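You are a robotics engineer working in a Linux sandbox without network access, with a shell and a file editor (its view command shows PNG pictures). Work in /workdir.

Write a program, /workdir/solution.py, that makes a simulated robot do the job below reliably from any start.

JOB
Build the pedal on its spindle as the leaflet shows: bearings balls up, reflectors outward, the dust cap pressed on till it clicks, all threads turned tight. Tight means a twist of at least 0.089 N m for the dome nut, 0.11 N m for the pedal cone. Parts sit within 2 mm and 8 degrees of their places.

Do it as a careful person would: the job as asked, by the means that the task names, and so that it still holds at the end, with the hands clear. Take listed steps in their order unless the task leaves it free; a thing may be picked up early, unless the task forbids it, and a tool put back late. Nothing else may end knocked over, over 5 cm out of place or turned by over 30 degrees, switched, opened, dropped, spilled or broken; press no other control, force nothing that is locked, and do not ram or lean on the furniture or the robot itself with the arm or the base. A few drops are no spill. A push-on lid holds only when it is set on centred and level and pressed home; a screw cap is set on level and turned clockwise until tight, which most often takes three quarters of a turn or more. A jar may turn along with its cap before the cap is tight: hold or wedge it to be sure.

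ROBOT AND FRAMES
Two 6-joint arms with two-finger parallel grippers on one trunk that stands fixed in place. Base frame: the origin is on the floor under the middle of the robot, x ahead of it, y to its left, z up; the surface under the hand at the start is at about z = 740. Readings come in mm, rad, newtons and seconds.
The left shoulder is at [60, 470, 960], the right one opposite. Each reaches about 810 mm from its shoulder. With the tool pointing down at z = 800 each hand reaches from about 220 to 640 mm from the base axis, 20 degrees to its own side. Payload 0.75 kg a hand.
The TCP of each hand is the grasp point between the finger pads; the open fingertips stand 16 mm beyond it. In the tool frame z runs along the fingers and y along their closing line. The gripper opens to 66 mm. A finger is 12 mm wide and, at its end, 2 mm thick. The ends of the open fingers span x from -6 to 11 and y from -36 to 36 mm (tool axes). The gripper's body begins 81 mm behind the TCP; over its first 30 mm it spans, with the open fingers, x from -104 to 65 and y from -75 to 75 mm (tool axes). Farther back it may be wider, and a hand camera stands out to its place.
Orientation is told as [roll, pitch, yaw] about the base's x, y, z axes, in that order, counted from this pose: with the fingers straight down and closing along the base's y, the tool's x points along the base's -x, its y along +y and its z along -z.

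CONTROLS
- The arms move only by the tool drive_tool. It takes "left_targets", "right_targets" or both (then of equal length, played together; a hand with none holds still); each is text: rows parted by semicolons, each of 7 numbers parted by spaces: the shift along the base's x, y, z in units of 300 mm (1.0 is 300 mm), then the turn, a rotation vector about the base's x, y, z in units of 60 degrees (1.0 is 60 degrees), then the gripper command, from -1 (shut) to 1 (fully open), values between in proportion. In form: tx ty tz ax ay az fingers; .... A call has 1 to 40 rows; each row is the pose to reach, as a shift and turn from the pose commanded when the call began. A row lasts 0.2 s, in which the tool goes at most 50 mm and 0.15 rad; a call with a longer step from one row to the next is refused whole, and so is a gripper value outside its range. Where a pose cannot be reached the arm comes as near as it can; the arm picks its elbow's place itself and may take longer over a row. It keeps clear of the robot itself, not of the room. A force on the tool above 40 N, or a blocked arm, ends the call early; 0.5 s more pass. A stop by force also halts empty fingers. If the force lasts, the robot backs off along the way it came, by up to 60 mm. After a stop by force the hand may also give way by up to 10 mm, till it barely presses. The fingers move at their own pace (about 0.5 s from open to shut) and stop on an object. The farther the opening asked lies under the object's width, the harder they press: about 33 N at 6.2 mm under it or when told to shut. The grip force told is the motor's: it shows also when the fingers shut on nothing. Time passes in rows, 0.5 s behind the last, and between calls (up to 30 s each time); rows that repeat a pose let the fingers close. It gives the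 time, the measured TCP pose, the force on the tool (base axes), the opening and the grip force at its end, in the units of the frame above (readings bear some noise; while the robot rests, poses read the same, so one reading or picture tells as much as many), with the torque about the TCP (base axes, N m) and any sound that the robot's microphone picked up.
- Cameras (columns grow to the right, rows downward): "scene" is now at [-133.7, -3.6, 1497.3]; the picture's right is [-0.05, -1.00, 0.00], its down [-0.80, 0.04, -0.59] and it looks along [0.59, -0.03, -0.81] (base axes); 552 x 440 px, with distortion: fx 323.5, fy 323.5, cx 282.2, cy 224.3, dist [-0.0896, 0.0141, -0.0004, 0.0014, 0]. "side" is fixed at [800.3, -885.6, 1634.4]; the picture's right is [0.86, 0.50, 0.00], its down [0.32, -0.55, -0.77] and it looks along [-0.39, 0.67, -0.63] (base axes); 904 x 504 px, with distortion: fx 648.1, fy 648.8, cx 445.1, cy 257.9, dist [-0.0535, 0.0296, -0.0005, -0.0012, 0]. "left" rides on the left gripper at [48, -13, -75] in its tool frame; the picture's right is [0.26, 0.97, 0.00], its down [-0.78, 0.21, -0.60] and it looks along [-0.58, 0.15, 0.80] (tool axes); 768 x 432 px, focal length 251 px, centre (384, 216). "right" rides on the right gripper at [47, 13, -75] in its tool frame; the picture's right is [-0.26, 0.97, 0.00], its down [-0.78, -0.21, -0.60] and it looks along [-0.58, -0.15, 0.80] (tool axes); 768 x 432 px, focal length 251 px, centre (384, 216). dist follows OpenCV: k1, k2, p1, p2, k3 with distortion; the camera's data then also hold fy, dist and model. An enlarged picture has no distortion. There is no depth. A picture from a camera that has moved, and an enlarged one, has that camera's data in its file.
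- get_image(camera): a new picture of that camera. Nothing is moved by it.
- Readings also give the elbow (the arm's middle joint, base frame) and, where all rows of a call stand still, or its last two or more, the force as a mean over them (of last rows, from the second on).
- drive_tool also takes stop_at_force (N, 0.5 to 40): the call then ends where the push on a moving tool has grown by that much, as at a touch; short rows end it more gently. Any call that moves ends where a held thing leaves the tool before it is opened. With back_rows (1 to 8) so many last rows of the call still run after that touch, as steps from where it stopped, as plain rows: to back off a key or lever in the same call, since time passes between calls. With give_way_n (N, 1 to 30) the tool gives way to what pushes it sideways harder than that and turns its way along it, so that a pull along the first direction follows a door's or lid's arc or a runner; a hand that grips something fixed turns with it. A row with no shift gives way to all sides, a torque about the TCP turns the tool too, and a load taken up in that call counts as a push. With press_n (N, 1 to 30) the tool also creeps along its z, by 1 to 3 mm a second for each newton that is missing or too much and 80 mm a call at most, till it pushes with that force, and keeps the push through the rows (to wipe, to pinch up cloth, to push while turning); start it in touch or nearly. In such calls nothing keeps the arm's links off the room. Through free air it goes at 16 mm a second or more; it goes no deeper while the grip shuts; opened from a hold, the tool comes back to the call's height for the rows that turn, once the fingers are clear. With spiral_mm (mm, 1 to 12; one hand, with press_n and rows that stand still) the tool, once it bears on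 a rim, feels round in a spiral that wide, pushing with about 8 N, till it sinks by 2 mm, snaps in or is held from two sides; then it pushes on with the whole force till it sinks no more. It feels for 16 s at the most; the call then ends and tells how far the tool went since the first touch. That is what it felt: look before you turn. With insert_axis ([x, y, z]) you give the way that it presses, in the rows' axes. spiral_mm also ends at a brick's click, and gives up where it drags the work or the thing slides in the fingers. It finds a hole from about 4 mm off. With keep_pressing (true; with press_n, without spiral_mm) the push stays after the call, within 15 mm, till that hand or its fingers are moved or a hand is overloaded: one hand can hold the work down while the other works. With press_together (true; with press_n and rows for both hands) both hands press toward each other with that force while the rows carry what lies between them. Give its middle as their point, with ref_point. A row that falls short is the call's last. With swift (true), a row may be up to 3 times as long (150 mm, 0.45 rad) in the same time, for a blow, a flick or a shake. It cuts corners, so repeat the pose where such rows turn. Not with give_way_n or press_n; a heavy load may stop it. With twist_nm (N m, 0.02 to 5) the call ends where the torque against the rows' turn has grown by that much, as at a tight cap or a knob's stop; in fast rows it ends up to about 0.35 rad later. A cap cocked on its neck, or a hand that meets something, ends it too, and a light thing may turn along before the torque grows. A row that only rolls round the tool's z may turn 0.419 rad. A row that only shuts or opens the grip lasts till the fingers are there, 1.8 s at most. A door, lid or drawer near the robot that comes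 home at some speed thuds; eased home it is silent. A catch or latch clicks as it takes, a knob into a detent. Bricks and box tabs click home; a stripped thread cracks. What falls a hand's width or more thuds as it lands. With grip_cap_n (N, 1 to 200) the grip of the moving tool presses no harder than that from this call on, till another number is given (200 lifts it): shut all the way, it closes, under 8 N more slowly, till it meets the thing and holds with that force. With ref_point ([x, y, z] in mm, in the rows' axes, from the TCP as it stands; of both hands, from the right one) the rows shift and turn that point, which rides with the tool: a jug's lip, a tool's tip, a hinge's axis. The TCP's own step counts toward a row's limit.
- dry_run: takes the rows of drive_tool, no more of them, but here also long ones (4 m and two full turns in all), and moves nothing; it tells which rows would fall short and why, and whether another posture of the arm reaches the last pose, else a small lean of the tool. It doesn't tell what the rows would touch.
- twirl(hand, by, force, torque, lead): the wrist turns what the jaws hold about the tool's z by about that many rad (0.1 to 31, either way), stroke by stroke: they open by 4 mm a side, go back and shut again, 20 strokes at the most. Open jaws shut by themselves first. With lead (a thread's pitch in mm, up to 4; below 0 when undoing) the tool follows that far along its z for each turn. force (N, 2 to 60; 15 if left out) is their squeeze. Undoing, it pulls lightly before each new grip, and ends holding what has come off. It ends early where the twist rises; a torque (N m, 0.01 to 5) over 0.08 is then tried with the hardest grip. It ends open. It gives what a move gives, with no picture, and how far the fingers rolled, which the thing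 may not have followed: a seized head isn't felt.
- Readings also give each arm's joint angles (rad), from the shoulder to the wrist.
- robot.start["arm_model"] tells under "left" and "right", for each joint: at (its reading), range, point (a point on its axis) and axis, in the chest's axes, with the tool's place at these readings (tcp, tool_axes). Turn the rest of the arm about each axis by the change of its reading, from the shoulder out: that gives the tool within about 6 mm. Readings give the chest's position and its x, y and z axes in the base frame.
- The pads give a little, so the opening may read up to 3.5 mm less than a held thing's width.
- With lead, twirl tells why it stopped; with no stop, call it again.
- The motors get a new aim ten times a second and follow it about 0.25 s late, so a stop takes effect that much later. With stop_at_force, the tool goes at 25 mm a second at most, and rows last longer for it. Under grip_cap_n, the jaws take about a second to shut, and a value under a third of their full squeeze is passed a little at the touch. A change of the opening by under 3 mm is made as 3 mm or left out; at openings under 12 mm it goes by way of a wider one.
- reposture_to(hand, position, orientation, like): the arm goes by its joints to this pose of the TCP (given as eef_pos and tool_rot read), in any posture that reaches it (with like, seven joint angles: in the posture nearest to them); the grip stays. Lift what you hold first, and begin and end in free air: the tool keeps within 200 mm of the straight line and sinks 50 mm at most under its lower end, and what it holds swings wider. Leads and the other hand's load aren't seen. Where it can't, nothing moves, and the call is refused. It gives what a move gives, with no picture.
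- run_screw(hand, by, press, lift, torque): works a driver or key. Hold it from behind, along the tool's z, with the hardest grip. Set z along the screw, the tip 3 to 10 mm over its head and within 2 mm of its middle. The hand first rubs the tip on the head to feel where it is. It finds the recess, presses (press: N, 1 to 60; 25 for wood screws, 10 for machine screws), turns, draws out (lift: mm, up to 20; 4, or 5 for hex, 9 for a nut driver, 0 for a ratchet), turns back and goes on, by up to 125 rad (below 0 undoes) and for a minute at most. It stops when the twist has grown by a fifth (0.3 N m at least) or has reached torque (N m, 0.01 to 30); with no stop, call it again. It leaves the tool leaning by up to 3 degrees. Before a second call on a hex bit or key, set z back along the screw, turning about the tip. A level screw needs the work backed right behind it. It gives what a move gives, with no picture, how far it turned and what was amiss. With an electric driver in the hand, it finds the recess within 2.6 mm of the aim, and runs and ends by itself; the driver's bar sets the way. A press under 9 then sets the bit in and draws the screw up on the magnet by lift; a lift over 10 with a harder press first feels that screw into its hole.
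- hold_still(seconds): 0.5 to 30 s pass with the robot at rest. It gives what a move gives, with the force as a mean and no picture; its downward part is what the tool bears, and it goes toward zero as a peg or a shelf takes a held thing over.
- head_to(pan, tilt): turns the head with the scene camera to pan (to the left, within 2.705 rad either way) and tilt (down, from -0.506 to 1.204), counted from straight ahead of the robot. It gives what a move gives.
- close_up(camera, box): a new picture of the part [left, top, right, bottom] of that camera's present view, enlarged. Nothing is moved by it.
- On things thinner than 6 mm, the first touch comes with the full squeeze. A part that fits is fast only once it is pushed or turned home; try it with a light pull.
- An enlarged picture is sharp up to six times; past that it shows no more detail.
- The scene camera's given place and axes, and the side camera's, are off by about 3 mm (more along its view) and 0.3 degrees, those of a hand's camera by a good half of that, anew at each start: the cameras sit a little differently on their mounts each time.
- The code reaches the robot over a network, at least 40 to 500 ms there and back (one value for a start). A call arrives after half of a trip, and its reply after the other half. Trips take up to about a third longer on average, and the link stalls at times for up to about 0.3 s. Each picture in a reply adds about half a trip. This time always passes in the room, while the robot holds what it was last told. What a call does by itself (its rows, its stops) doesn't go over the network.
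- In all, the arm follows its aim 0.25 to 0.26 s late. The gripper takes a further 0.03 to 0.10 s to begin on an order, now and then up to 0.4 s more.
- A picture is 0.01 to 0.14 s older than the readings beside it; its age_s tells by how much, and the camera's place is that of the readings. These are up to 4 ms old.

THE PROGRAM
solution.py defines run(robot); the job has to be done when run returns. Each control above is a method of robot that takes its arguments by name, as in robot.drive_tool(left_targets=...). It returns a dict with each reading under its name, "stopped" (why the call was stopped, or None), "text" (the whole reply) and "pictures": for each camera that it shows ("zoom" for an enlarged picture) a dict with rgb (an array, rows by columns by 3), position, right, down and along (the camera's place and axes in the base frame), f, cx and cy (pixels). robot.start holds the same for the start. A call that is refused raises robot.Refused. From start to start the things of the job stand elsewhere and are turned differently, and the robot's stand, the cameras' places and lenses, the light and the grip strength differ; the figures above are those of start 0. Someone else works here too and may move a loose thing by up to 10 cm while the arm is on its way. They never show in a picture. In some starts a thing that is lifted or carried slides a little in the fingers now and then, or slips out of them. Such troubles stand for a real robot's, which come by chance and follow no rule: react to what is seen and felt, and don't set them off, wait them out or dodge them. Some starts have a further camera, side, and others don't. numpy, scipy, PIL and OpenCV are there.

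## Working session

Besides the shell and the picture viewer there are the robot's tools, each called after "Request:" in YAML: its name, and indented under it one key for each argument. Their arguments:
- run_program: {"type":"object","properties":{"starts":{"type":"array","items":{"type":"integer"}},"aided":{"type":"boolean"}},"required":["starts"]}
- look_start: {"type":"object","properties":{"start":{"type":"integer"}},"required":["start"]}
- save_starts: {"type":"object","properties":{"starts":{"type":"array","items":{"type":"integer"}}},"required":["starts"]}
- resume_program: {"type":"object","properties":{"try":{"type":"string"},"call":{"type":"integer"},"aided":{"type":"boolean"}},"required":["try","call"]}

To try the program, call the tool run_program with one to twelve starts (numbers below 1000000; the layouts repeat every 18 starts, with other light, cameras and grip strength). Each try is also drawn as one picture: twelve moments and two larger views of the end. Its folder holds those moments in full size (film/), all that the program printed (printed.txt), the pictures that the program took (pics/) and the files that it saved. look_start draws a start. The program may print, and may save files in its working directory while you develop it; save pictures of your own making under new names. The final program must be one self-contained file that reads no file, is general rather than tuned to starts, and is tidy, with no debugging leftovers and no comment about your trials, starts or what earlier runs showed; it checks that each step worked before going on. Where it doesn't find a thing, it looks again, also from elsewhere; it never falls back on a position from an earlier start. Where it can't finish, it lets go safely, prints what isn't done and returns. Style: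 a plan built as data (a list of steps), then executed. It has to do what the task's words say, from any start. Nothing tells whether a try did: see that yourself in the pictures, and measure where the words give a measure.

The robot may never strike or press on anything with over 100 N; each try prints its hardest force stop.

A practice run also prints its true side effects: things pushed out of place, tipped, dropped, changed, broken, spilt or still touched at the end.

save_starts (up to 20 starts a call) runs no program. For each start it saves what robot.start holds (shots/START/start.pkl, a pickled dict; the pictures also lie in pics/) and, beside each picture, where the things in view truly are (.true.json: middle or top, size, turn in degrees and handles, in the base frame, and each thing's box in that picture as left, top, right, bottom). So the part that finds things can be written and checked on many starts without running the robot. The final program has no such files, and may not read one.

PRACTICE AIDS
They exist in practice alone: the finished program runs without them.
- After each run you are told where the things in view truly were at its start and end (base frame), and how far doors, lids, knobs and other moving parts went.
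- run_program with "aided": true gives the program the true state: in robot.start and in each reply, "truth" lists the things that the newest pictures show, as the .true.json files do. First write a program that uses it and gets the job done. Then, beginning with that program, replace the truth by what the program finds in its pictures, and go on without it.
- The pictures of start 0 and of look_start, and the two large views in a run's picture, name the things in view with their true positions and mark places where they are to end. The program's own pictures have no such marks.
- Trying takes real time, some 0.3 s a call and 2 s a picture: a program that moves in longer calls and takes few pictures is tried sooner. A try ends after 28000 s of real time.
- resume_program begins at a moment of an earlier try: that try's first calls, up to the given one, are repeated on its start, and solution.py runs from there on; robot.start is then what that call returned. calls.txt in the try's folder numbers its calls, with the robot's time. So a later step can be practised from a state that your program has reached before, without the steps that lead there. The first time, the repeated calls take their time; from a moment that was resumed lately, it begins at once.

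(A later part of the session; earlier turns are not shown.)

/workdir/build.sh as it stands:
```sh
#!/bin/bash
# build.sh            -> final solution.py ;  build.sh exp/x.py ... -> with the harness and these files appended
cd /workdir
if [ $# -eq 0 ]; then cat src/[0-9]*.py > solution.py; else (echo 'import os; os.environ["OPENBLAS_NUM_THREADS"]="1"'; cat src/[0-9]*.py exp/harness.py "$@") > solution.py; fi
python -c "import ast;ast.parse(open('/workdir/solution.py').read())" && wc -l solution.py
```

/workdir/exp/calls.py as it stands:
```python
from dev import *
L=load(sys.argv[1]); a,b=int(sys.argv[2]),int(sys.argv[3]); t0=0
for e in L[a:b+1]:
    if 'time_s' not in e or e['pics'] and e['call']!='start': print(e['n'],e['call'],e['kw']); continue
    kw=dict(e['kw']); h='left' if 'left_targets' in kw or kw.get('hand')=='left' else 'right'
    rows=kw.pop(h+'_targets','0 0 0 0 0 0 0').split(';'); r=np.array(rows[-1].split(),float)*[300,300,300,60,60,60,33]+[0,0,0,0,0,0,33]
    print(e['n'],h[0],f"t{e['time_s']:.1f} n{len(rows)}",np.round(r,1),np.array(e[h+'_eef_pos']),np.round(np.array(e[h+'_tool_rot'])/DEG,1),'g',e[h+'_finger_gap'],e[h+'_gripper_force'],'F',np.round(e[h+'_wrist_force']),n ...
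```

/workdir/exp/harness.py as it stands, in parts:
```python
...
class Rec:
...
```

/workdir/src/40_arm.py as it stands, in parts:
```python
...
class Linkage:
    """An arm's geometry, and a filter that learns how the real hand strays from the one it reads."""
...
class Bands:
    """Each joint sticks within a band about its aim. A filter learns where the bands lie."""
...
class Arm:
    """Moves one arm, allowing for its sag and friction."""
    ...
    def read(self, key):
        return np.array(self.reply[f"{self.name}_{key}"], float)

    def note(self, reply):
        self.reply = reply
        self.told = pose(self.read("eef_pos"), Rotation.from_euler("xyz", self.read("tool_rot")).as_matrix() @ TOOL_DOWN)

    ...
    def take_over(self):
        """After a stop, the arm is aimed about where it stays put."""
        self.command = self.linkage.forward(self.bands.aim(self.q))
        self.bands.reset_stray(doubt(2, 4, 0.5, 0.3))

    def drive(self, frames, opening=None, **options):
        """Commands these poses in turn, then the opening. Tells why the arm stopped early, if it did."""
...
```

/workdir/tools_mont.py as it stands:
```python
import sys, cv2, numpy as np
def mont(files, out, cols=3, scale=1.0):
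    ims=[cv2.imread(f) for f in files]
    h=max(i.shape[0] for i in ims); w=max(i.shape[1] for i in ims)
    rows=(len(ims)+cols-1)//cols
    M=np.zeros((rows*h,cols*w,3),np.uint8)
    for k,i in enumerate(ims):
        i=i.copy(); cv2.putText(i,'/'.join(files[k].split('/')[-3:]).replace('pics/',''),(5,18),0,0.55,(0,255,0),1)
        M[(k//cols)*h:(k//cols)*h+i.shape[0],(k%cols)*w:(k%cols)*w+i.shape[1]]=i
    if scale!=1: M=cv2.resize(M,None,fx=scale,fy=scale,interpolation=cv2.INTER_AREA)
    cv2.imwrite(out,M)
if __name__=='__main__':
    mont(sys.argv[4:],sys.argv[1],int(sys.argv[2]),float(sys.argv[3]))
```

```bash
cd /workdir && cat exp/trace.py exp/harness.py exp/e10.py exp/e11.py exp/show.sh; exp/show.sh 023_start0 "inner bearing" | tail -50
```

```text
# ---- tracing (development only)
import traceback as _tb
K6=np.array([1,1,1,57.3,57.3,57.3])
def _f(v,n=1): return '['+' '.join(f'{x:.{n}f}' for x in np.ravel(v))+']'
def _hs(h): return f"lean{np.degrees(np.arccos(min(1,-h[2,2])))*(1 if h[2,0]<=0 else -1):.0f} az{np.degrees(np.arctan2(-h[0,1],h[1,1])):.0f}"
def _tr(part,frame):
    c=[t for t in Rec.truth if part.name.split()[-1] in t['name']]
    if not c: return ''
    t=min(c,key=lambda t:norm(t['centre']-carry(frame,part.shape.bounds[0]))); j=[u for u in Rec.truth if 'spindle' in u['name']]
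    return 'TRUE '+_f(np.array(t['centre'])-([*j[0]['centre'][:2],740] if j else 0),0)+f" tilt {t['tilt']} yaw {wrap(t['yaw']-(j[0]['yaw'] if j else 0),360):.0f}"
def _wrap(cls,name,before=None,after=None):
    fn=getattr(cls,name)
    def w(self,*a,**k):
        st=before(self,*a,**k) if before else None
        r=fn(self,*a,**k)
        if after: after(self,r,st,*a,**k)
        return r
    setattr(cls,name,w)
def _draw(sight,bodies,others,tag,k=-1):
    p=sight.pictures[k]; im=cv2.cvtColor(p.rgb,cv2.COLOR_RGB2BGR)
    for b in bodies:
        for u in sight.samples(b,p,[*bodies,*others])[1]: cv2.circle(im,tuple(int(v) for v in np.round(u*16)),14,(0,255,0),-1,cv2.LINE_AA,4)
    _os.makedirs('ov',exist_ok=True); cv2.imwrite(f'ov/{Rec.n:04d}_{tag}.jpg',im,[1,80])
def _look(b,sight,h0,arm,anchor,close=None):
    say(f' look {anchor.name or "mat"} {anchor.support:.2f}',_f(difference(arm.hand,h0)*K6)); _draw(sight,[anchor],b.bodies(),'w',0)
_wrap(Bench,'look',lambda b,arm,*a,**k:arm.hand,_look)
def _refit(b,r,st,sight,part,*a,**k):
    say(f'  refit {part.name} {r.support:.2f}',_f(difference(r.pose,part.pose)*K6)); _draw(sight,[r],b.bodies(part),'r')
_wrap(Bench,'refit',None,_refit)
def _match(b,r,st,part,sight,*a,**k):
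    say(f'  match {part.name} {r.support:.2f}',_f(r.place,0),f'tilt {tilt_of(r.pose)/DEG:.0f}'); _draw(sight,[r],b.bodies(part),'m'+part.name[:3])
_wrap(Bench,'match',None,_match)
_so=settle_on
def settle_on(sight,bodies,mover,others=(),**k):
    p=mover.pose; r=_so(sight,bodies,mover,others,**k)
    if norm(sight.pose[:3,3])<150:
        say(f'  inhand {getattr(mover,"name","mount")} {r:.2f}',_f(difference(mover.pose,p)*K6),'at',_f(mover.pose[:3,3])); _draw(sight,bodies,others,'h')
    return r
def _plan(p,m,t,*a,**k):
    if m: say(f'PLAN {p.part.name}: {m.arm.name} w{m.grip.width} pitch{m.pitch/DEG:.0f} pick {_hs(p.part.pose@m.hold)} put {_hs(m.goal@m.hold)} at {_f(m.goal[:3,3],0)} final={m.final} cost {m.cost:.1f} cpu {_time.process_time()-t:.1f}')
for _n in('next_move','towing'): _wrap(Planner,_n,lambda *a,**k:_time.process_time(),_plan)
_wrap(Arm,'settle',lambda *a,**k:Rec.n,lambda arm,r,n,goal,point=(0,0,FINGER_TIP),*a,**k:say(f'  settle {Rec.n-n}',_f(arm.miss(goal,point)*K6)))
_wrap(Arm,'glide',None,lambda arm,r,n,goal,*a,**k:say('  glide',_f(arm.miss(goal,(0,0,12))*K6),'F',_f(arm.read('wrist_force'),0),arm.gap))
_wrap(Arm,'set_fingers',lambda arm,*a:arm.hand,lambda arm,r,h,o:say(f'  fingers {o:.1f} -> {arm.gap} {arm.read("gripper_force")}N',_f(difference(arm.hand,h)*K6)))
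_wrap(Worker,'inspect',None,lambda w,seat,st,move,step,*a,**k:say('  >> off seat',_f(difference(w.arm.hand@w.arm.load.pose,seat)*K6),'gates',[round(g.z-step.z,1) for g in step.gates],_tr(w.arm.part,w.arm.hand@w.arm.load.pose)))
_wrap(Worker,'travel',lambda *a:_time.process_time(),lambda w,r,t,goal:say('  travel',_f(goal[:3,3],0),'miss',_f(w.arm.miss(goal,(0,0,0))*K6,0),f'cpu {_time.process_time()-t:.1f}'))
_wrap(Arm,'go_home',None,lambda arm,r,st:say('  bands',_f(arm.bands.errors*1e3)))
_wrap(Worker,'check_seat',None,lambda w,r,st,part,*a:say('  SEATED',part.name,_tr(part,part.pose)))
def _trouble(self,msg): Exception.__init__(self,msg); say('TROUBLE',msg)
Trouble.__init__=_trouble
class _P(_pickle.Pickler):
    def persistent_id(s,o):
        if isinstance(o,Rec): return 'robot'
        if isinstance(o,type) and globals().get(o.__name__) is o and o.__module__==Body.__module__: return o.__name__
        return _IDS.get(id(o))
_OBJ={n:v for n,v in list(globals().items()) if isinstance(v,Kind)}; _OBJ.update({n+'.s':v.shape for n,v in list(_OBJ.items())}); _OBJ.update({f'mat{i}':k[0] for i,k in enumerate(KIT)}); _IDS={id(v):n for n,v in _OBJ.items()}
def snapshot(worker,tag):
    lenses=[worker.bench.lens]+[a.lens for a in worker.bench.arms]
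    for l in lenses: l.rgb=l.light=l.tensor=None
    with open(f'snap_{Rec.n}.pkl','wb') as f: _P(f).dump((worker,tag,Rec.n))
    say(f'===== {tag}  real {_time.time()-_T0:.0f} cpu {_time.process_time():.0f}')
def restore(robot,path):
    class U(_pickle.Unpickler):
        def persistent_load(s,n): return robot if n=='robot' else _OBJ.get(n) or globals()[n]
    worker,tag,Rec.n=U(open('/workdir/runs/'+path,'rb')).load(); return worker,tag


# ================= development harness
import os as _os, pickle as _pickle, time as _time, sys as _sys
START = int(_os.getcwd().split('start')[-1]) if 'start' in _os.getcwd() else -1
_T0 = _time.time()
np.set_printoptions(suppress=True, linewidth=200, precision=2)
cv2.setNumThreads(1)
def say(*a):
    with open('say.txt', 'a') as f: print(f'[{Rec.n}]', *a, file=f)
class Rec:
    n = 0
    truth = []
    def __init__(s, robot):
        s._r = robot; s.start = robot.start; s.Refused = robot.Refused; s._rec('start', {}, robot.start)
    def _rec(s, name, kw, r):
        e = {k: v for k, v in r.items() if k != 'pictures'}; e.update(call=name, kw=kw, n=Rec.n, real=_time.time() - _T0, cpu=_time.process_time())
        e['pics'] = {c: {**{k: v for k, v in p.items() if k != 'rgb'}, 'png': cv2.imencode('.png', p['rgb'], [cv2.IMWRITE_PNG_COMPRESSION, 1])[1]} for c, p in r.get('pictures', {}).items()}
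        if 'truth' in r: Rec.truth = r['truth']
        with open('log.pkl', 'ab') as f: _pickle.dump(e, f)
    def __getattr__(s, name):
        def call(**kw):
            r = getattr(s._r, name)(**kw); Rec.n += 1; s._rec(name, kw, r)
            odd = [l for l in r['text'].split('\n') if not l.startswith(('left', 'right', 'time_s', 'chest', 'head', 'stops so far'))] if name not in ('get_image', 'close_up') else []
            if odd: say('  !', name, ' | '.join(odd)[:400])
            return r
        return call
def run(robot):
    robot=Rec(robot); b=Bench(robot); w=Worker(b)
    try:
        b.survey(); snapshot(w,'survey')
        for k in range(5):
            m=Planner(b,b.jig).towing()
            if not m or norm(m.goal-b.jig.pose)<30: break
            w.tow(m); say('jig at',b.jig.place,yaw_of(b.jig.pose)/DEG)
        for k,step in enumerate(PLAN[:12]):
            snapshot(w,k); carry_out(w,step)
        snapshot(w,12)
    except Exception: say(_tb.format_exc())
_wrap(Arm,'glide',None,lambda arm,r,n,goal,*a,**k:'push' in k and arm.robot.close_up(camera=arm.name,box=[234,80,534,249]))
def tr(name): return [(t['centre'],t['tilt']) for t in Rec.truth if name in t['name']]
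def run(robot):
    robot=Rec(robot); arm=Arm.__new__(Arm); arm.robot=robot; arm.name='right'; arm.linkage=Linkage((60,-470,960)); arm.bands=Bands(arm.linkage); arm.note(robot.start); arm.take_over(); arm.opening=32
    def show(tag):
        robot.close_up(camera='right',box=[280,100,480,215]); r=arm.reply
        say(tag,r['right_eef_pos'],r['right_wrist_force'],r['right_finger_gap'],r['right_gripper_force'],tr('seal'),tr('spindle'))
    h=arm.hand; show('start')
    arm.glide(raised(h,12)); arm.settle(raised(h,12)); arm.set_fingers(14); show('up')
    for z in (6,3,0,-3,-6,-10): arm.glide(raised(h,z),2,free=False); show(z)
#!/bin/bash
# show.sh RUN [from-pattern] : short digest
sed -n "/${2:-=====}/,\$p" /workdir/runs/$1/say.txt | grep -E "=====|PLAN|TROUBLE|SEATED|fingers|jig at|!|Error|NOTE|${3:-XXXX}" | cut -c1-170
```

```bash
cd /workdir && sed -n '/===== 1 /,$p' runs/023_start0/say.txt | cut -c1-170 | tail -90
```

```text
[112]   refit bearing 0.75 [0.0 0.2 -0.3 -0.0 0.1 0.0]
[114]   settle 2 [-0.4 -0.6 -0.2 -0.1 0.2 -0.2]
[115]   fingers 11.9 -> 19.2 33.0N [0.1 0.2 0.0 -0.0 -0.0 -0.0]
[116]   glide [-0.1 -0.1 -0.1 0.2 0.2 0.2] F [-1 0 -9] 19.2
[117]   inhand bearing 0.73 [0.2 -0.1 0.2 -0.1 0.3 0.0] at [4.6 -0.1 14.9]
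[118]   travel [332 -23 906] miss [1 0 1 0 -0 -0] cpu 0.0
[120]  look jig 0.77 [1.1 -0.8 0.6 0.1 -0.0 0.0]
[120]   inhand bearing 0.67 [-0.1 -0.0 0.2 -0.6 0.3 0.0] at [4.6 -0.1 15.1]
[120]   >> off seat [0.0 -1.1 113.2 0.2 0.8 0.1] gates [92.3, 78.8] TRUE [0 -1 154] tilt 1 yaw 0
[121]   glide [-0.9 -0.5 -0.8 -0.2 -0.2 -0.3] F [2 2 4] 19.2
[125]   settle 4 [-0.6 -0.8 -1.7 -0.4 0.1 -0.0]
[127]  look jig 0.82 [-0.2 -0.4 -0.2 -0.0 0.1 0.1]
[127]   inhand bearing 0.70 [-0.1 -0.0 0.1 0.3 -0.6 0.0] at [4.5 -0.1 15.2]
[127]   >> off seat [0.7 0.9 96.7 0.9 -0.8 0.1] gates [92.3, 78.8] TRUE [0 1 137] tilt 2 yaw 0
[128]   settle 1 [-0.1 0.0 0.6 -0.5 0.5 -0.1]
[130]  look jig 0.80 [0.1 0.1 -0.2 0.0 -0.0 0.0]
[130]   inhand bearing 0.71 [-0.1 -0.0 0.1 0.2 -0.3 0.0] at [4.4 -0.1 15.3]
[130]   >> off seat [0.5 0.5 94.4 0.8 -1.0 0.1] gates [92.3, 78.8] TRUE [0 0 135] tilt 1 yaw 0
[132]   settle 2 [-0.3 -0.3 -0.1 0.1 0.4 -0.1]
[134]  look jig 0.80 [0.1 0.1 0.3 0.1 -0.0 -0.0]
[134]   inhand bearing 0.68 [-0.0 0.0 0.0 -0.4 0.0 -0.0] at [4.4 -0.1 15.4]
[134]   >> off seat [0.6 0.8 95.7 0.5 -0.3 0.1] gates [92.3, 78.8] TRUE [0 1 136] tilt 1 yaw 0
[134]   settle 0 [-0.4 -0.4 -0.4 -0.2 0.1 -0.1]
[137]  look jig 0.78 [-0.1 -0.1 -0.7 -0.1 0.1 -0.0]
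[137]   inhand bearing 0.71 [-0.0 -0.0 0.0 0.3 -0.4 0.0] at [4.4 -0.1 15.4]
[137]   >> off seat [-0.1 -0.3 85.0 -0.3 -0.2 0.1] gates [92.3, 78.8] TRUE [0 0 125] tilt 1 yaw 0
[143]   settle 6 [0.2 0.3 1.1 0.6 0.0 -0.0]
[145]  look jig 0.66 [0.1 0.0 1.4 0.0 -0.1 0.1]
[145]   inhand bearing 0.68 [-0.0 -0.0 0.0 -0.0 0.2 0.0] at [4.4 -0.1 15.4]
[145]   >> off seat [0.2 0.2 82.1 -0.4 -0.1 0.1] gates [92.3, 78.8] TRUE [0 0 123] tilt 1 yaw 0
[145]   settle 0 [0.1 0.3 -0.3 0.7 -0.1 -0.1]
[148]  look jig 0.78 [0.2 0.4 0.3 0.1 0.0 0.0]
[148]   inhand bearing 0.63 [-0.0 0.0 0.0 -0.3 -0.4 0.0] at [4.4 -0.1 15.4]
[148]   >> off seat [-0.1 -0.5 75.3 -0.4 0.2 0.0] gates [92.3, 78.8] TRUE [0 -1 116] tilt 1 yaw 0
[149]   glide [-0.9 -1.0 -8.7 -0.5 0.4 0.3] F [5 5 19] 18.9
[150]   glide [0.8 0.6 2.4 0.3 -0.3 -0.1] F [-6 -10 -17] 18.9
[152]  look jig 0.78 [0.7 0.5 0.0 -0.1 0.1 0.1]
[152]   inhand bearing 0.53 [0.5 -0.1 -0.3 0.4 2.3 -0.0] at [4.9 -0.3 15.2]
[152]   >> off seat [0.5 0.5 71.8 -1.9 1.1 -0.1] gates [92.3, 78.8] TRUE [0 0 113] tilt 5 yaw -7
[153]   glide [-1.5 -1.1 -12.6 -0.7 0.5 0.2] F [7 10 8] 18.9
[154]   glide [0.8 0.9 1.9 0.3 -0.1 -0.1] F [-5 -8 -16] 18.9
[156]  look jig 0.76 [-0.1 0.4 -0.5 -0.2 0.1 0.1]
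[156]   inhand bearing 0.57 [0.2 -0.0 -0.3 -0.0 1.2 -0.0] at [5.0 -0.3 14.9]
[156]   >> off seat [0.5 0.5 72.2 -0.6 0.5 -0.0] gates [92.3, 78.8] TRUE [0 0 114] tilt 2 yaw -7
[157]   glide [-2.0 -1.8 -10.4 -0.8 0.6 -0.1] F [4 5 20] 18.9
[158]   glide [0.5 -0.0 3.1 -0.0 -0.0 -0.0] F [7 12 -13] 18.9
[160]  look jig 0.75 [-0.2 -0.6 0.4 0.2 -0.1 0.0]
[160]   inhand bearing 0.52 [0.1 -0.0 -0.6 1.0 1.8 -0.0] at [5.2 -0.3 14.3]
[160]   >> off seat [1.3 1.1 70.4 -1.1 -0.3 0.1] gates [92.3, 78.8] TRUE [0 0 112] tilt 4 yaw -7
[161]   glide [-2.3 -1.9 -10.6 -0.4 0.6 -0.2] F [2 3 20] 18.9
[162]   glide [0.6 0.4 2.7 0.2 -0.2 0.0] F [4 7 -15] 18.6
[164]  look jig 0.75 [-0.1 0.2 -0.1 -0.0 -0.0 0.1]
[164]   inhand bearing 0.50 [0.1 0.0 -0.4 -1.6 4.0 0.0] at [5.3 -0.3 13.9]
[164]   >> off seat [1.5 1.7 68.6 -1.8 3.4 0.4] gates [92.3, 78.8] TRUE [0 1 112] tilt 8 yaw -8
[165]   glide [-2.3 -2.4 -12.7 -1.3 0.8 -0.0] F [8 10 5] 18.6
[166]   glide [0.2 -0.0 3.0 -0.0 -0.0 -0.0] F [5 9 -10] 18.6
[168]  look jig 0.77 [-0.2 -0.3 0.4 0.1 0.1 0.0]
[168]   inhand bearing 0.49 [0.3 -0.2 -0.5 -1.8 0.3 0.0] at [5.6 -0.5 13.4]
[168]   inhand bearing 0.62 [1.9 0.1 -3.7 0.1 5.2 -0.0] at [7.1 -0.2 10.2]
[168]   >> off seat [0.3 0.3 71.8 -2.6 2.5 -0.0] gates [92.3, 78.8] TRUE [0 0 112] tilt 3 yaw -8
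[169]   glide [-0.8 -0.8 -13.0 -0.7 0.6 -0.1] F [3 5 8] 18.9
[170]   glide [0.9 0.5 2.8 0.3 -0.3 -0.0] F [1 -0 -15] 18.6
[172]  look jig 0.79 [0.4 0.2 -0.3 0.0 0.2 -0.1]
[172]   inhand bearing 0.62 [0.1 0.0 -0.2 0.4 1.4 -0.0] at [7.3 -0.2 10.0]
[172]   >> off seat [0.2 0.4 71.8 -0.9 0.4 -0.0] gates [92.3, 78.8] TRUE [0 1 112] tilt 1 yaw -8
[173]   glide [-2.8 -2.1 -8.2 -0.6 0.4 0.2] F [0 1 14] 16.7
[174]   glide [1.3 1.4 3.0 0.5 -0.4 0.2] F [-5 -7 -17] 16.7
[176]  look jig 0.81 [0.1 1.1 0.3 -0.1 -0.2 0.2]
[176] TROUBLE the bearing left the fingers
[176] Traceback (most recent call last):
  File "solution.py", line 2086, in run
    snapshot(w,k); carry_out(w,step)
                   ~~~~~~~~~^^^^^^^^
  File "solution.py", line 1978, in carry_out
    return step.action(worker, part, move, step)
           ~~~~~~~~~~~^^^^^^^^^^^^^^^^^^^^^^^^^^
  File "solution.py", line 1909, in slip_on
    self.lower(move, step, self.engage(move, step))
    ~~~~~~~~~~^^^^^^^^^^^^^^^^^^^^^^^^^^^^^^^^^^^^^
  File "solution.py", line 1893, in lower
    seat = self.inspect(move, step)
  File "solution.py", line 2026, in w
    r=fn(self,*a,**k)
  File "solution.py", line 1830, in inspect
    self.check_load(move, sight)
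    ~~~~~~~~~~~~~~~^^^^^^^^^^^^^
  File "solution.py", line 1772, in check_load
    raise Trouble(f"the {load.name} left the fingers")
<run_path>.Trouble: the bearing left the fingers
```

```bash
cd /workdir && for r in 8 10; do sed -n '/===== 1 /,$p' runs/023_start$r/say.txt | grep -E ">>|glide|PLAN|TROUBLE" | cut -c1-150 | tail -22; echo; done; grep PLAN runs/023_start0/say.txt; ls runs/023_start0/ov | tail -30 | tr '\n' ' '; python3 tools_mont.py v/a.png 2 0.9 runs/023_start0/ov/0148_h.jpg runs/023_start0/ov/0152_h.jpg runs/023_start0/ov/0164_h.jpg runs/023_start0/ov/0152_w.jpg
```

```text
[147]   >> off seat [0.6 0.5 76.0 1.0 -2.2 -0.1] gates [92.3, 78.8] TRUE [0 0 115] tilt 2 yaw 28
[148]   glide [-0.4 -1.0 -12.5 -0.9 0.4 -0.2] F [-8 -14 11] 19.2
[149]   glide [0.0 0.5 2.4 0.1 -0.1 0.0] F [-5 -9 -14] 19.2
[151]   >> off seat [0.4 0.2 76.4 -0.3 -0.5 0.3] gates [92.3, 78.8] TRUE [0 0 116] tilt 3 yaw 27
[152]   glide [-0.7 -1.9 -9.1 -0.9 -0.0 -0.2] F [5 8 18] 19.0
[153]   glide [0.0 0.7 2.7 0.1 -0.2 0.1] F [-7 -8 -14] 19.0
[155]   >> off seat [0.1 -0.1 74.5 -11.6 10.6 0.7] gates [92.3, 78.8] TRUE [0 0 114] tilt 15 yaw 24
[156]   glide [-0.3 -1.2 -13.0 -0.6 0.3 -0.0] F [3 6 8] 19.0
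[157]   glide [0.5 1.2 2.4 0.1 -0.2 0.3] F [-2 -5 -16] 19.0
[159]   >> off seat [-0.3 -0.1 74.8 -3.0 2.5 -0.1] gates [92.3, 78.8] TRUE [0 -1 115] tilt 3 yaw 21
[160]   glide [-0.3 -1.0 -12.9 -0.8 0.5 -0.2] F [4 5 8] 19.0
[161]   glide [0.1 0.4 2.8 -0.0 -0.0 -0.0] F [-0 -2 -12] 19.0
[163]   >> off seat [0.0 0.2 75.0 0.6 -0.2 0.2] gates [92.3, 78.8] TRUE [0 0 115] tilt 1 yaw 21
[164]   glide [-0.4 -1.5 -11.3 -0.9 0.4 -0.2] F [-5 -12 15] 18.7
[165]   glide [-0.3 0.2 3.5 0.1 -0.1 0.1] F [3 6 -10] 18.7
[167]   >> off seat [0.0 0.1 74.2 -7.2 2.8 -0.4] gates [92.3, 78.8] TRUE [0 0 114] tilt 7 yaw 21
[168]   glide [-0.1 -1.0 -12.7 -0.8 0.2 -0.1] F [-0 1 8] 18.7
[169]   glide [0.1 0.5 2.8 0.1 -0.1 0.1] F [0 0 -13] 18.7
[171]   >> off seat [0.2 0.4 74.3 -1.3 1.3 0.2] gates [92.3, 78.8] TRUE [0 0 114] tilt 4 yaw 21
[172]   glide [-1.1 -2.9 -7.7 -1.0 0.4 -0.3] F [2 2 12] 16.6
[173]   glide [-0.2 0.5 2.8 0.3 0.0 0.1] F [-0 1 -13] 16.4
[175] TROUBLE the bearing left the fingers

[170]   >> off seat [0.4 0.3 77.6 0.9 -0.2 0.1] gates [92.3, 78.8] TRUE [0 0 118] tilt 2 yaw 82
[171]   glide [-1.5 -1.9 -11.7 -0.9 0.7 -0.1] F [-10 -18 13] 18.9
[172]   glide [0.4 0.5 2.9 0.3 -0.2 -0.0] F [-1 -4 -10] 18.9
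[174]   >> off seat [0.5 0.2 77.4 -8.6 -0.5 -1.1] gates [92.3, 78.8] TRUE [0 1 117] tilt 7 yaw 81
[175]   glide [-0.8 -1.3 -13.0 -0.9 0.6 -0.0] F [4 6 6] 18.9
[176]   glide [0.4 0.7 2.6 0.2 -0.0 -0.1] F [-2 -4 -14] 18.9
[178]   >> off seat [0.3 0.4 77.6 0.4 1.4 0.7] gates [92.3, 78.8] TRUE [0 1 117] tilt 3 yaw 82
[179]   glide [-1.2 -2.0 -9.2 -0.7 0.4 -0.4] F [1 -1 17] 18.9
[180]   glide [0.5 0.8 1.9 0.4 -0.2 -0.1] F [-0 -2 -13] 18.9
[182]   >> off seat [0.1 0.3 76.4 -5.7 4.6 1.1] gates [92.3, 78.8] TRUE [0 1 116] tilt 9 yaw 83
[183]   glide [-0.9 -1.0 -12.9 -0.9 0.8 -0.1] F [6 6 4] 18.9
[184]   glide [0.4 0.4 2.5 0.3 -0.2 -0.0] F [-1 -4 -13] 18.9
[186]   >> off seat [0.2 0.5 76.6 -0.2 0.9 0.6] gates [92.3, 78.8] TRUE [0 1 116] tilt 3 yaw 82
[187]   glide [-1.2 -1.8 -10.9 -0.8 0.4 -0.1] F [-1 -5 16] 18.9
[188]   glide [0.6 0.7 2.9 0.2 -0.0 0.2] F [0 0 -13] 18.9
[190]   >> off seat [0.3 0.5 75.8 -5.6 3.8 0.1] gates [92.3, 78.8] TRUE [1 1 115] tilt 10 yaw 82
[191]   glide [-2.0 -2.5 -11.0 -1.1 0.8 -0.2] F [-3 -5 16] 18.7
[192]   glide [0.4 0.5 2.9 -0.0 -0.2 0.1] F [4 4 -14] 18.5
[194]   >> off seat [0.6 0.8 75.6 -5.4 3.0 -0.2] gates [92.3, 78.8] TRUE [0 1 115] tilt 11 yaw 83
[195]   glide [-3.2 1.1 -7.7 0.5 -1.1 -0.3] F [4 9 5] 16.7
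[196]   glide [-0.7 0.6 3.5 0.1 -0.1 -0.0] F [9 4 -12] 16.7
[198] TROUBLE the bearing left the fingers

[12] PLAN jig: right w21.2 pitch30 pick lean30 az93 put lean30 az93 at [301 3 740] final=False cost 1.2 cpu 0.1
[43] PLAN seal: right w24.0 pitch30 pick lean30 az115 put lean30 az94 at [329 -26 774] final=True cost 4.7 cpu 0.5
[103] PLAN bearing: right w20.9 pitch0 pick lean-0 az40 put lean0 az49 at [329 -26 777] final=True cost 1.5 cpu 0.4
0112_r.jpg 0112_w.jpg 0117_h.jpg 0120_h.jpg 0120_w.jpg 0127_h.jpg 0127_w.jpg 0130_h.jpg 0130_w.jpg 0134_h.jpg 0134_w.jpg 0137_h.jpg 0137_w.jpg 0145_h.jpg 0145_w.jpg 0148_h.jpg 0148_w.jpg 0152_h.jpg 0152_w.jpg 0156_h.jpg 0156_w.jpg 0160_h.jpg 0160_w.jpg 0164_h.jpg 0164_w.jpg 0168_h.jpg 0168_w.jpg 0172_h.jpg 0172_w.jpg 0176_w.jpg 
```

View /workdir/v/a.png

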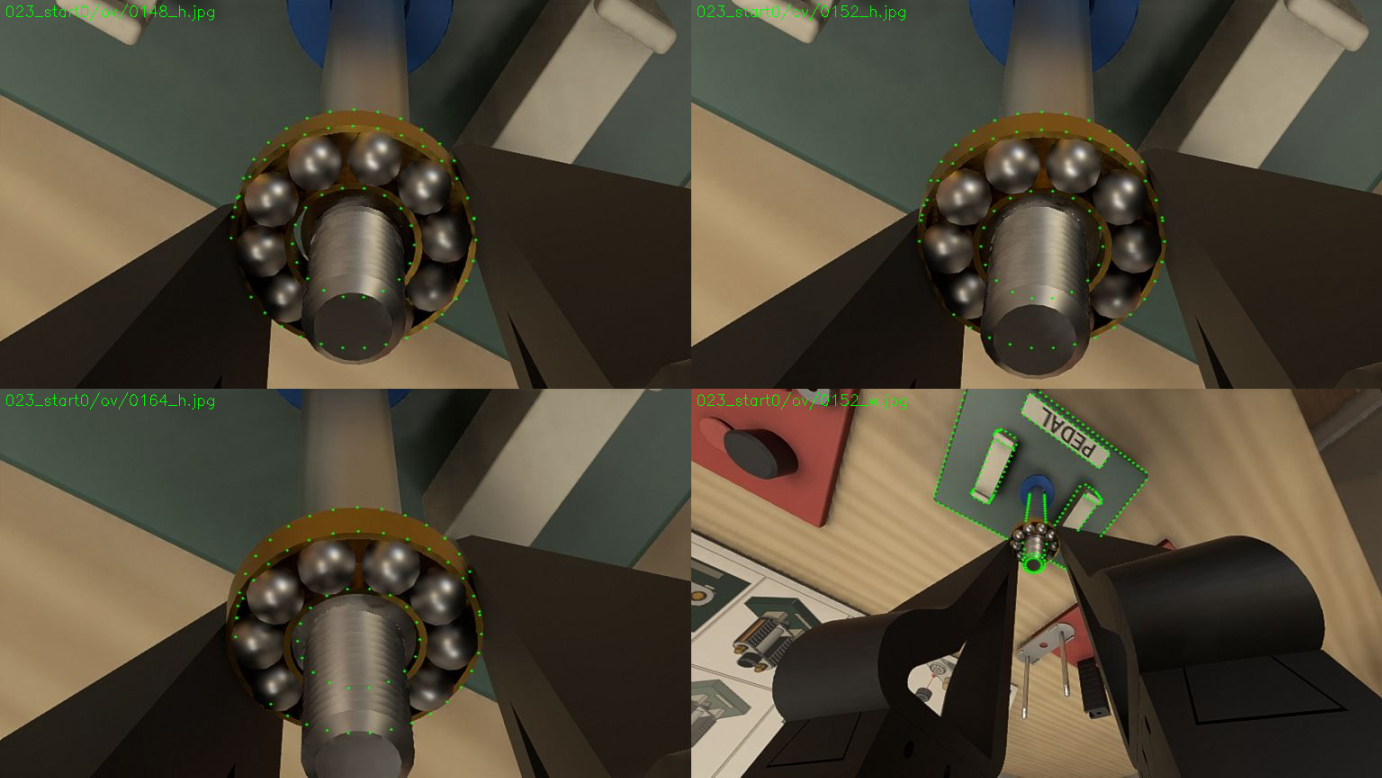

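```bash
cd /workdir && cat src/25_models.py
```

```text
# ---------------------------------------------------------------- the kit

WOOD, RED, GREEN, BLUE, BRASS, AMBER, PALE, BLACK, STEEL = range(9)
# Log brightness, red over green and green over blue against the table's wood; then how far each strays.
MATERIALS = np.array([
    [0.00, 0.00, 0.00, 0.30, 0.05, 0.05], [-0.38, 0.45, -0.15, 0.35, 0.10, 0.08],
    [-0.40, -0.30, -0.14, 0.35, 0.08, 0.07], [-0.26, -0.59, -0.70, 0.40, 0.20, 0.20],
    [-0.50, 0.24, 0.35, 0.45, 0.16, 0.25], [-0.55, 0.41, 0.75, 0.40, 0.13, 0.25],
    [0.00, -0.09, -0.19, 0.45, 0.08, 0.06], [-1.25, -0.07, -0.20, 0.55, 0.12, 0.10],
    [-0.35, -0.03, -0.15, 0.50, 0.11, 0.07]], np.float32)
TABLE = 740.0
MAT = np.array([249.6, 189.6, 9.0])
STUD_OFFSET = 32.0


def mat_shape(pegs, stands):
    """A mat with its pegs (x, y, radius, height) and stands (x, y, length, width, height), about the middle of its top."""
    shape = Shape(7.0).prism(rectangle(0, 0, *MAT[:2]), -MAT[2], 0, 1.0, (0.3, 0, 1)).coat(RED, 120)
    for x, y, radius, height in pegs:
        shape.lathe(x, y, [(radius, 0), (radius, height - 0.8), (radius - 0.8, height)], (0.15, 0.2, 0))
    for *outline, height in stands:
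        shape.prism(rectangle(*outline), 0, height, 0, (0.3, 0, 0.5))
    return shape


def small_mat_shape():
    pegs = [(-92, -3, 2.5, 5), (-42, -3, 2.5, 5), (80, -3, 3.6, 5.5), (-60, 57, 11, 3.7)]
    shape = mat_shape(pegs, [(45, 55, 10, 19, 12), (93, 55, 10, 19, 12)])
    for x, y, radius in ((-92, -62, 8), (-35, -62, 8), (20, -3, 8), (25, -62, 5), (80, -62, 5)):
        shape.drum(x, y, 0, 8, radius).drum(x, y, 8, 11, radius / 2)
    return shape.ring_patch(-92, -62, 11.3, 9, BLUE, count=30)


def large_mat_shape():
    pegs = [(28, -45, 2.6, 15.5), (92, -45, 2.6, 15.5), (40, 55, 4.5, 15.5)]
    shape = mat_shape(pegs, [(-62, 55, 80, 25.5, 10)]).solid(rectangle(-66, -45, 80, 25.5), 0, 10)
    return shape.ring_patch(-86, -45, 13, 6, PALE).ring_patch(-46, -45, 13, 6, PALE)


def platform_shape():
    """The front of the robot's own platform."""
    return Shape(12.0).prism(rectangle(83, 0, 200, 1300), 780, 834)


def leaflet_shape(width=408.0, length=303.0, lean=30.0):
    """A board that leans back toward +x from the middle of its foot."""
    corners = np.array([(0, y, z + length / 2) for y, z in rectangle(0, 0, width, length)]) @ ry(lean * DEG).T
    shape, front = Shape(10.0).hull(np.vstack([corners, corners * (1, 1.07, 1) + (4, 0, 0)])), ry(lean * DEG) @ (-1, 0, 0)
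    for a, b in zip(corners, np.roll(corners, 1, 0)):
        shape.line(a, b, front, front)
    return shape.coat(PALE, 200)


def jig_shape(length=130.0, width=96.0, height=21.8, label=(-39.0, 62.5, 11.3), cradle=(32.0, 12.0, 40.2), bed=42.0, lip=(3.6, 46.7),
              collar=(10.6, 33.7), shaft=(4.95, 115.0), tip=(4.0, 2.95, 129.0)):
    shape = Shape(4.0).prism(rectangle(0, 0, length, width), 0, height, 1.5, (0.2, 0.5, 1)).coat(GREEN, 100)
    shape.prism(rectangle(0, *label), height, height, 0, (0, 0, 1), solid=False)
    shape.patch([(x, label[0], height) for x in (-28, -25, -22, 22, 25, 28)], UP, PALE)
    for x in (-cradle[0], cradle[0]):
        shape.prism(rectangle(x, 0, *cradle[1:]), height, bed, 0.8, (0.3, 0.7, 1))
        for side in (-1, 1):
            shape.prism(rectangle(x, side * (cradle[2] - lip[0]) / 2, cradle[1], lip[0]), bed - 1, lip[1], 0.8, (0, 0.3, 0.7))
    shape.lathe(0, 0, [(collar[0], collar[1] - 3.5), collar], (0, 1.5))
    return shape.lathe(0, 0, [(shaft[0], collar[1]), shaft, (tip[0], shaft[1] + 1), (tip[0], tip[2] - 1), tip[1:]], (0.5, 0, 0, 0.5, 1))


def seal_shape(radius=12.0, hole=5.3, height=3.0, bevel=0.4):
    shape = Shape(2.0).lathe(0, 0, [(radius - bevel, 0), (radius, bevel), (radius, height - bevel), (radius - bevel, height)], (0, 1, 1, 0.3))
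    return shape.circle(0, 0, height - bevel + 0.3, hole).ring_patch(0, 0, height, 9, BLUE)


def bearing_shape(radius=10.43, hole=5.2, cage=3.65):
    shape = Shape(2.0).lathe(0, 0, [(radius, 0), (radius, cage)], (0.7, 1))
    return shape.circle(0, 0, cage, hole, weight=1.5).ring_patch(0, 0, cage / 2, radius, BRASS, 0).ring_patch(0, 0, cage, radius - 0.5, BRASS)


def washer_shape(radius=7.96, hole=3.39, height=1.6):
    return Shape(1.5).lathe(0, 0, [(radius, 0), (radius, height)], (0.1, 1)).circle(0, 0, height, hole).ring_patch(0, 0, height, 5.7, PALE)


def nut_shape(corner=7.55, hexagon=7.95, dome=6.22, centre=7.7):
    shape = Shape(1.5).prism(polygon(0, 0, corner, 6, np.pi / 6), 0, hexagon, 0, (0.7, 0.5, 1)).ring_patch(0, 0, centre + 0.77 * dome, 0.64 * dome, BRASS, 50)
    shape.ring_patch(0, 0, hexagon / 2, 0.87 * corner, BRASS, 0, 6)
    return shape.ball(0, 0, centre, dome, hexagon).drum(0, 0, hexagon, centre + 0.5 * dome, 0.87 * dome).drum(0, 0, hexagon, centre + 0.85 * dome, 0.55 * dome)


def cone_shape(radius=10.7, face=10.25, hole=4.28, height=9.2, bevel=0.67):
    shape = Shape(1.8).lathe(0, 0, [(face, 0), (radius, bevel), (radius, height - bevel), (face, height)], (0.6, 1, 1, 0.6))
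    shape.circle(0, 0, height, hole, weight=2).circle(0, 0, 0, hole, (-90, -90), 2)
    return shape.ring_patch(0, 0, height, 7.2, STEEL).ring_patch(0, 0, 0, 7.2, STEEL, -90).ring_patch(0, 0, height / 2, radius, STEEL, 0, 24)


def cap_shape(radius=14.74, face=12.76, side=17.0, height=19.0):
    shape = Shape(2.0).lathe(0, 0, [(radius, 0), (radius, side), (face, height)], (0.7, 1, 0.7))
    return shape.ring_patch(0, 0, height, 9, BLACK).ring_patch(0, 0, side / 2, radius, BLACK, 0)


def barrel_shape(radius=8.94, hole=5.4, height=66.0, bevel=0.45, mouth=0.8):
    shape = Shape(2.0).lathe(0, 0, [(radius, 0), (radius, height - bevel), (radius - bevel, height)], (0.7, 2, 0))
    shape.solids.pop()
    return shape.circle(0, 0, height - mouth, hole, weight=2).ring_patch(0, 0, height, 7.3, PALE)


def block_shape(back=-11.0, front=13.9, width=24.0, height=66.0, hole=3.34, slot=(7.07, 12.0, 14.1), mouth=9.6):
    """Its origin is under the hole, and its slot faces +x."""
    w, (floor, lip, s), m = width / 2, slot, mouth / 2
    half = [(back, -w), (front, -w), (front, -m), (lip, -m), (lip, -s / 2), (floor, -s / 2)]
    shape = Shape(2.0).prism(rectangle((back + front) / 2, 0, front - back, width), 0, height, 0, (0.7, 0.4, 0)).coat(BLACK)
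    shape.prism(half + [(x, -y) for x, y in half[::-1]], height, height, 0, (0, 0, 1.3), solid=False)
    return shape.circle(0, 0, height, hole, weight=1.5)


def reflector_shape(thickness=3.85, width=12.7, height=60.0):
    return Shape(2.0).prism(rectangle(0, 0, thickness, width), 0, height, 0, (1.5, 0.6, 2)).coat(AMBER)


def strip_shape(straight, radius, thickness, hole):
    """The round-ended strip of both end plates."""
    shape = Shape(2.5)
    for z, slopes, up in ((0, (-90, 0), -UP), (thickness, (0, 90), UP)):
        for side in (-1, 1):
            shape.line((-straight, side * radius, z), (straight, side * radius, z), (0, side, 0), up, weight=1 if z else 0.3)
            shape.circle(side * straight, 0, z, radius, slopes, 1 if z else 0.3, (-90 * side, -90 * side + 180))
        shape.circle(0, 0, z, hole, (slopes[0] + slopes[1],) * 2, 1.5)
    ends = [[side * straight, 0] + radius * heading(a - side * np.pi / 2)[:2] for side in (1, -1) for a in np.linspace(0, np.pi, 7)]
    return shape.solid(ends, 0, thickness).coat(STEEL)


def studded_plate_shape(straight=31.9, radius=15.7, thickness=3.0, hole=5.26, offset=32.0, stud=2.95, face=2.0, height=80.6, tab=(32.0, 13.7, 14.0, 2.0, 6.5)):
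    shape = strip_shape(straight, radius, thickness, hole)
    for side in (-1, 1):
        shape.lathe(side * offset, 0, [(stud, thickness), (stud, height - 0.8), (face, height)], (0.3, 0.5, 0.7))
        for z in (20, 45, 70):
            shape.ring_patch(side * offset, 0, z, stud, STEEL, 0, 8)
        for edge in (-1, 1):
            shape.prism(rectangle(side * tab[0], edge * tab[1], *tab[2:4]), thickness, tab[4], 0, (0, 0, 0.3))
    return shape


def outer_plate_shape(straight=31.9, radius=15.7, thickness=3.0, hole=5.26, offset=32.0, eye=3.25, cup=(12.6, 11.0, 6.7)):
    shape = strip_shape(straight, radius, thickness, hole)
    for side in (-1, 1):
        shape.circle(side * offset, 0, thickness, eye, weight=1.5)
    return shape.circle(0, 0, cup[2], cup[0], weight=0.4).circle(0, 0, cup[2], cup[1], weight=0.4).circle(0, 0, thickness, cup[0], (0, 0), 0.4)


def finger_shape(side):
    """One finger in the tool's axes, as it stands when the gripper is shut."""
    def spots(*rows):
        return np.array(rows, float) * [1, side, 1]

    end = spots((-1.25, -0.13, 16.6), (8.6, -0.03, 17.05), (8.6, 2.4, 16.0), (-1.25, 2.0, 16.0))
    knee = spots((-22.45, 5.76, -43), (20.55, 5.76, -43), (20.55, 27.8, -43), (-22.45, 27.8, -43))
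    root = spots(*itertools.product((-26, 30), (7, 30), (-53, -82)))
    shape = Shape(1.5).hull(np.vstack([end, knee])).hull(np.vstack([knee, root])).line(end[0], end[1], -UP, weight=3)
    for k in (0, 2):
        shape.line(end[k], 0.4 * end[k] + 0.6 * knee[k], -UP)
    return shape


def gripper_shape():
    """The gripper without its fingers, in the tool's axes: rail, housing, camera, wrist and palm."""
    shape = Shape(10.0)
    for x0, x1, width, low, high in ((-38, 38, 150, -111, -81), (-106, 0, 52, -165, -81), (36, 66, 50, -100, -71), (-30, 30, 74, -230, -111), (-22, 22, 44, -81, -77)):
        shape.solid(rectangle((x0 + x1) / 2, 0, x1 - x0, width), low, high)
    return shape


@dataclass(eq=False)
class Grip:
    """A way to hold a part, told in its own axes."""
    point: tuple            # where the pads meet it
    width: float
    slack: float            # how much less deep will do
    period: float = 0.0     # the fingers close along y turned by the phase and any number of periods; 0 is any turn
    phase: float = 0.0
    cost: float = 0.0
    fits: bool = True       # whether the part can go on the pedal when held so


@dataclass(eq=False)
class Kind:
    name: str
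    shape: Shape
    grips: list
    period: float = 0.0         # the turn after which it looks the same; 0 if it is round
    sides: tuple = ()           # how it can lie other than upright
    tip: float = 40 * DEG       # from this tilt it falls upright
    reversible: bool = False    # whether both ends are alike
    threaded: bool = False
    squeeze: float = 9.0        # how far under its width the fingers are told to shut
    drop: float = 8.0           # how far it may slide on to its seat by itself


WHOLE, HALF, QUARTER, SIXTH = 2 * np.pi, np.pi, np.pi / 2, np.pi / 3
JIG = Kind("jig", jig_shape(), [Grip((0, 0, 28.5), 21.2, 0.0)], HALF)
SEAL = Kind("seal", seal_shape(), [Grip((0, 0, 1.5), 24.0, 3.5)], reversible=True, drop=-3)
BEARING = Kind("bearing", bearing_shape(), [Grip((0, 0, 2.0), 20.9, 3.0)])
STUDDED_PLATE = Kind("studded plate", studded_plate_shape(), [Grip((0, 0, 1.5), 31.4, 3.5, HALF)] + [
    Grip((x, 0, 62.0), 5.9, 3.0, HALF, QUARTER, 1.0, False) for x in (-STUD_OFFSET, STUD_OFFSET)], HALF, (rx(99 * DEG),), 28 * DEG)
BARREL = Kind("barrel", barrel_shape(), [Grip((0, 0, 55.0), 17.9, 3.0)], 0, (rx(QUARTER),), 0, True, squeeze=3.5)
BLOCK = Kind("tread block", block_shape(), [Grip((0, 0, 55.0), 24.0, 3.0, HALF), Grip((1.45, 0, 55.0), 24.9, 3.0, HALF, QUARTER, 1.0, False)],
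             WHOLE, tuple(rx(QUARTER) @ rz(k * QUARTER) for k in range(4)), 0, squeeze=3.5)
REFLECTOR = Kind("reflector", reflector_shape(), [Grip((0, 0, 53.0), 12.7, 3.0, HALF)], HALF, (ry(QUARTER),), 0, True, squeeze=3.5, drop=17)
OUTER_PLATE = Kind("outer plate", outer_plate_shape(), [Grip((0, 0, 1.5), 31.4, 3.5, HALF)], HALF)
WASHER = Kind("washer", washer_shape(), [Grip((0, 0, 1.6), 15.9, 3.0)], reversible=True)
NUT = Kind("dome nut", nut_shape(), [Grip((0, 0, 5.8), 13.1, 1.5, SIXTH, QUARTER)], SIXTH, (ry(QUARTER),), 25 * DEG, threaded=True)
CONE = Kind("cone", cone_shape(), [Grip((0, 0, 6.0), 21.4, 2.0)], 0, (rx(QUARTER),), reversible=True, threaded=True)
CAP = Kind("dust cap", cap_shape(), [Grip((0, 0, 9.0), 29.5, 3.0)])

# What each mat holds, the most striking first, with the places of the posts that some parts are kept on.
KIT = [
    (large_mat_shape(), [(BLOCK, []), (BLOCK, []), (OUTER_PLATE, [(-66, -45, 10)]), (STUDDED_PLATE, []), (BARREL, [])]),
    (small_mat_shape(), [(REFLECTOR, [(45, 55, 0)]), (REFLECTOR, [(93, 55, 0)]), (SEAL, [(-92, -62, 8.3)]),
                         (BEARING, [(-35, -62, 8.3)]), (BEARING, [(20, -3, 8.3)]), (WASHER, [(25, -62, 8.8)]),
                         (WASHER, [(80, -62, 8.8)]), (CAP, []), (NUT, []), (NUT, []), (CONE, [])])]


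@dataclass(eq=False)
class Part(Body):
    kind: Kind = None
    perches: list = field(default_factory=list)
    seat: np.ndarray = None     # its pose on the jig, once it is fitted

    def adopt(self, body):
        """Takes over a fitted body's pose; of two like ends, the upper one counts as the top."""
        self.pose, self.spread, self.support = body.pose, body.spread, body.support
        if self.kind.reversible and body.pose[2, 2] < -0.3:
            middle = pose(self.shape.bounds[0])
            self.pose = body.pose @ middle @ pose(axes=ry(HALF)) @ inverse(middle)
```

```bash
cd /workdir && cat > exp/e11.py <<'EOF'
def tr(name): return [(t['centre'],t['tilt']) for t in Rec.truth if name in t['name']]
def bare(robot):
    name=min(('left','right'),key=lambda n:robot.start[n+'_eef_pos'][2])
    arm=Arm.__new__(Arm); arm.robot=robot; arm.name=name; arm.linkage=Linkage((60,470 if name=='left' else -470,960)); arm.bands=Bands(arm.linkage); arm.note(robot.start); arm.take_over(); arm.opening=12
    return arm
def run(robot):
    robot=Rec(robot); arm=bare(robot)
    def show(tag):
        robot.close_up(camera=arm.name,box=[234,80,534,249]); r=arm.reply
        print(tag,arm.read('eef_pos'),arm.read('wrist_force'),arm.gap,tr('bearing'),tr('spindle'))
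    show('start')
    arm.drive([arm.command],opening=30); show('open')
    robot.hold_still(seconds=2); show('later')
EOF
./build.sh exp/e11.py; python3 exp/calls.py 023_start0 134 150 | cut -c1-120;  python3 exp/calls.py 023_start10 166 171 | cut -c1-120; python3 exp/calls.py 023_start8 143 148 | cut -c1-120
```

```text
2023 solution.py
134 close_up {'camera': 'right', 'box': [303, 119, 458, 207]}
135 r t147.8 n4 [ -1.5  -2.  -32.3  -2.7   1.7  -0.   11.9] [332.9 -30.  876.2] [ 1.3  2.2 48. ] g 19.2 33.0 F [ -8. -12
136 get_image {'camera': 'right'}
137 close_up {'camera': 'right', 'box': [303, 121, 459, 208]}
138 r t149.5 n1 [ 1.2  1.8 -5.3  0.2 -0.1 -0.  11.9] [333.7 -28.7 871.8] [ 1.3  2.1 47.9] g 19.2 33.1 F [-1. -2.  4.] 0.
139 r t150.4 n1 [-0.3 -0.3 11.8  0.5 -0.3 -0.1 11.9] [332.7 -30.5 872. ] [ 1.2  2.7 48. ] g 19.2 33.0 F [-3. -5. -2.] 0.
140 r t151.3 n1 [ 0.5  2.1  0.1  0.6 -0.2  0.  11.9] [332.6 -30.  872.3] [ 1.3  2.6 48. ] g 19.2 32.8 F [-5. -8. -2.] 0.
141 r t152.2 n1 [ 1.8 -1.   0.3 -0.  -0.2 -0.1 11.9] [333.6 -29.2 872.2] [ 1.3  2.2 47.9] g 19.2 32.9 F [ 4.  8. -0.] -0
142 r t153.1 n1 [-2.7 -0.7 -0.  -0.4  0.5  0.  11.9] [332.8 -30.2 870.8] [ 1.3  2.5 47.9] g 19.2 33.3 F [ 8. 12.  1.] -0
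143 r t154.1 n1 [ 2.4  2.6 12.1  1.7 -1.3  0.  11.9] [333.  -29.7 871.1] [ 1.3  2.3 47.9] g 19.2 33.0 F [ 4.  6. -6.] -0
144 get_image {'camera': 'right'}
145 close_up {'camera': 'right', 'box': [304, 120, 459, 207]}
146 r t156.4 n4 [ -2.9  -4.7 -31.9  -3.2   2.    0.1  11.9] [333.1 -30.3 865.6] [ 1.2  2.8 47.9] g 19.2 32.7 F [-3. -4. 
147 get_image {'camera': 'right'}
148 close_up {'camera': 'right', 'box': [303, 119, 458, 207]}
149 r t158.8 n5 [ -0.    0.  -13.5   0.5  -0.3  -0.4  11.9] [334.1 -29.1 861.2] [ 1.3  1.7 47.5] g 18.9 33.3 F [ 5.  5. 
150 r t159.7 n1 [ 3.7  5.2 39.6  2.8 -2.  -0.  11.9] [333.3 -29.6 861.8] [ 1.3  2.1 47.6] g 18.9 32.9 F [ -6. -10. -17.]
166 close_up {'camera': 'right', 'box': [295, 120, 449, 206]}
167 r t206.7 n5 [ -4.3  -1.9 -20.5   1.9  -3.    0.2  11.9] [333.4   1.1 868.9] [ -2.5 -14.9  57.3] g 18.9 32.9 F [5. 8.
168 r t207.6 n1 [ 2.7  2.1 21.5  1.2 -0.6  0.  11.9] [332.9   0.6 869.8] [ -2.6 -14.7  57.2] g 18.9 33.0 F [ -5. -10. -1
169 get_image {'camera': 'right'}
170 close_up {'camera': 'right', 'box': [295, 117, 450, 204]}
171 r t210.4 n5 [ -2.2  -0.8 -38.9  -2.9   1.   -0.2  11.9] [333.9   2.4 868.5] [ -3.1 -15.   57.3] g 18.9 33.3 F [-10. 
143 close_up {'camera': 'right', 'box': [309, 131, 455, 213]}
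144 r t143.9 n5 [ 1.5  3.9 -8.9  0.5  0.1 -0.3 11.9] [307.2  19.1 868.5] [ 3.5 -0.3 57.7] g 19.2 32.4 F [-11. -20.  12.]
145 r t144.7 n1 [ 1.4  1.1 40.   2.4 -1.4  0.3 11.9] [307.5  19.  868.5] [ 3.5 -0.2 57.6] g 19.2 32.4 F [ 6. 12. -8.] 0.
146 get_image {'camera': 'right'}
147 close_up {'camera': 'right', 'box': [307, 131, 454, 214]}
148 r t146.8 n5 [ -0.4  -3.1 -40.5  -3.2   3.6   0.1  11.9] [307.7  19.6 868.2] [ 4.9  0.8 58. ] g 19.2 33.2 F [ -8. -14
```

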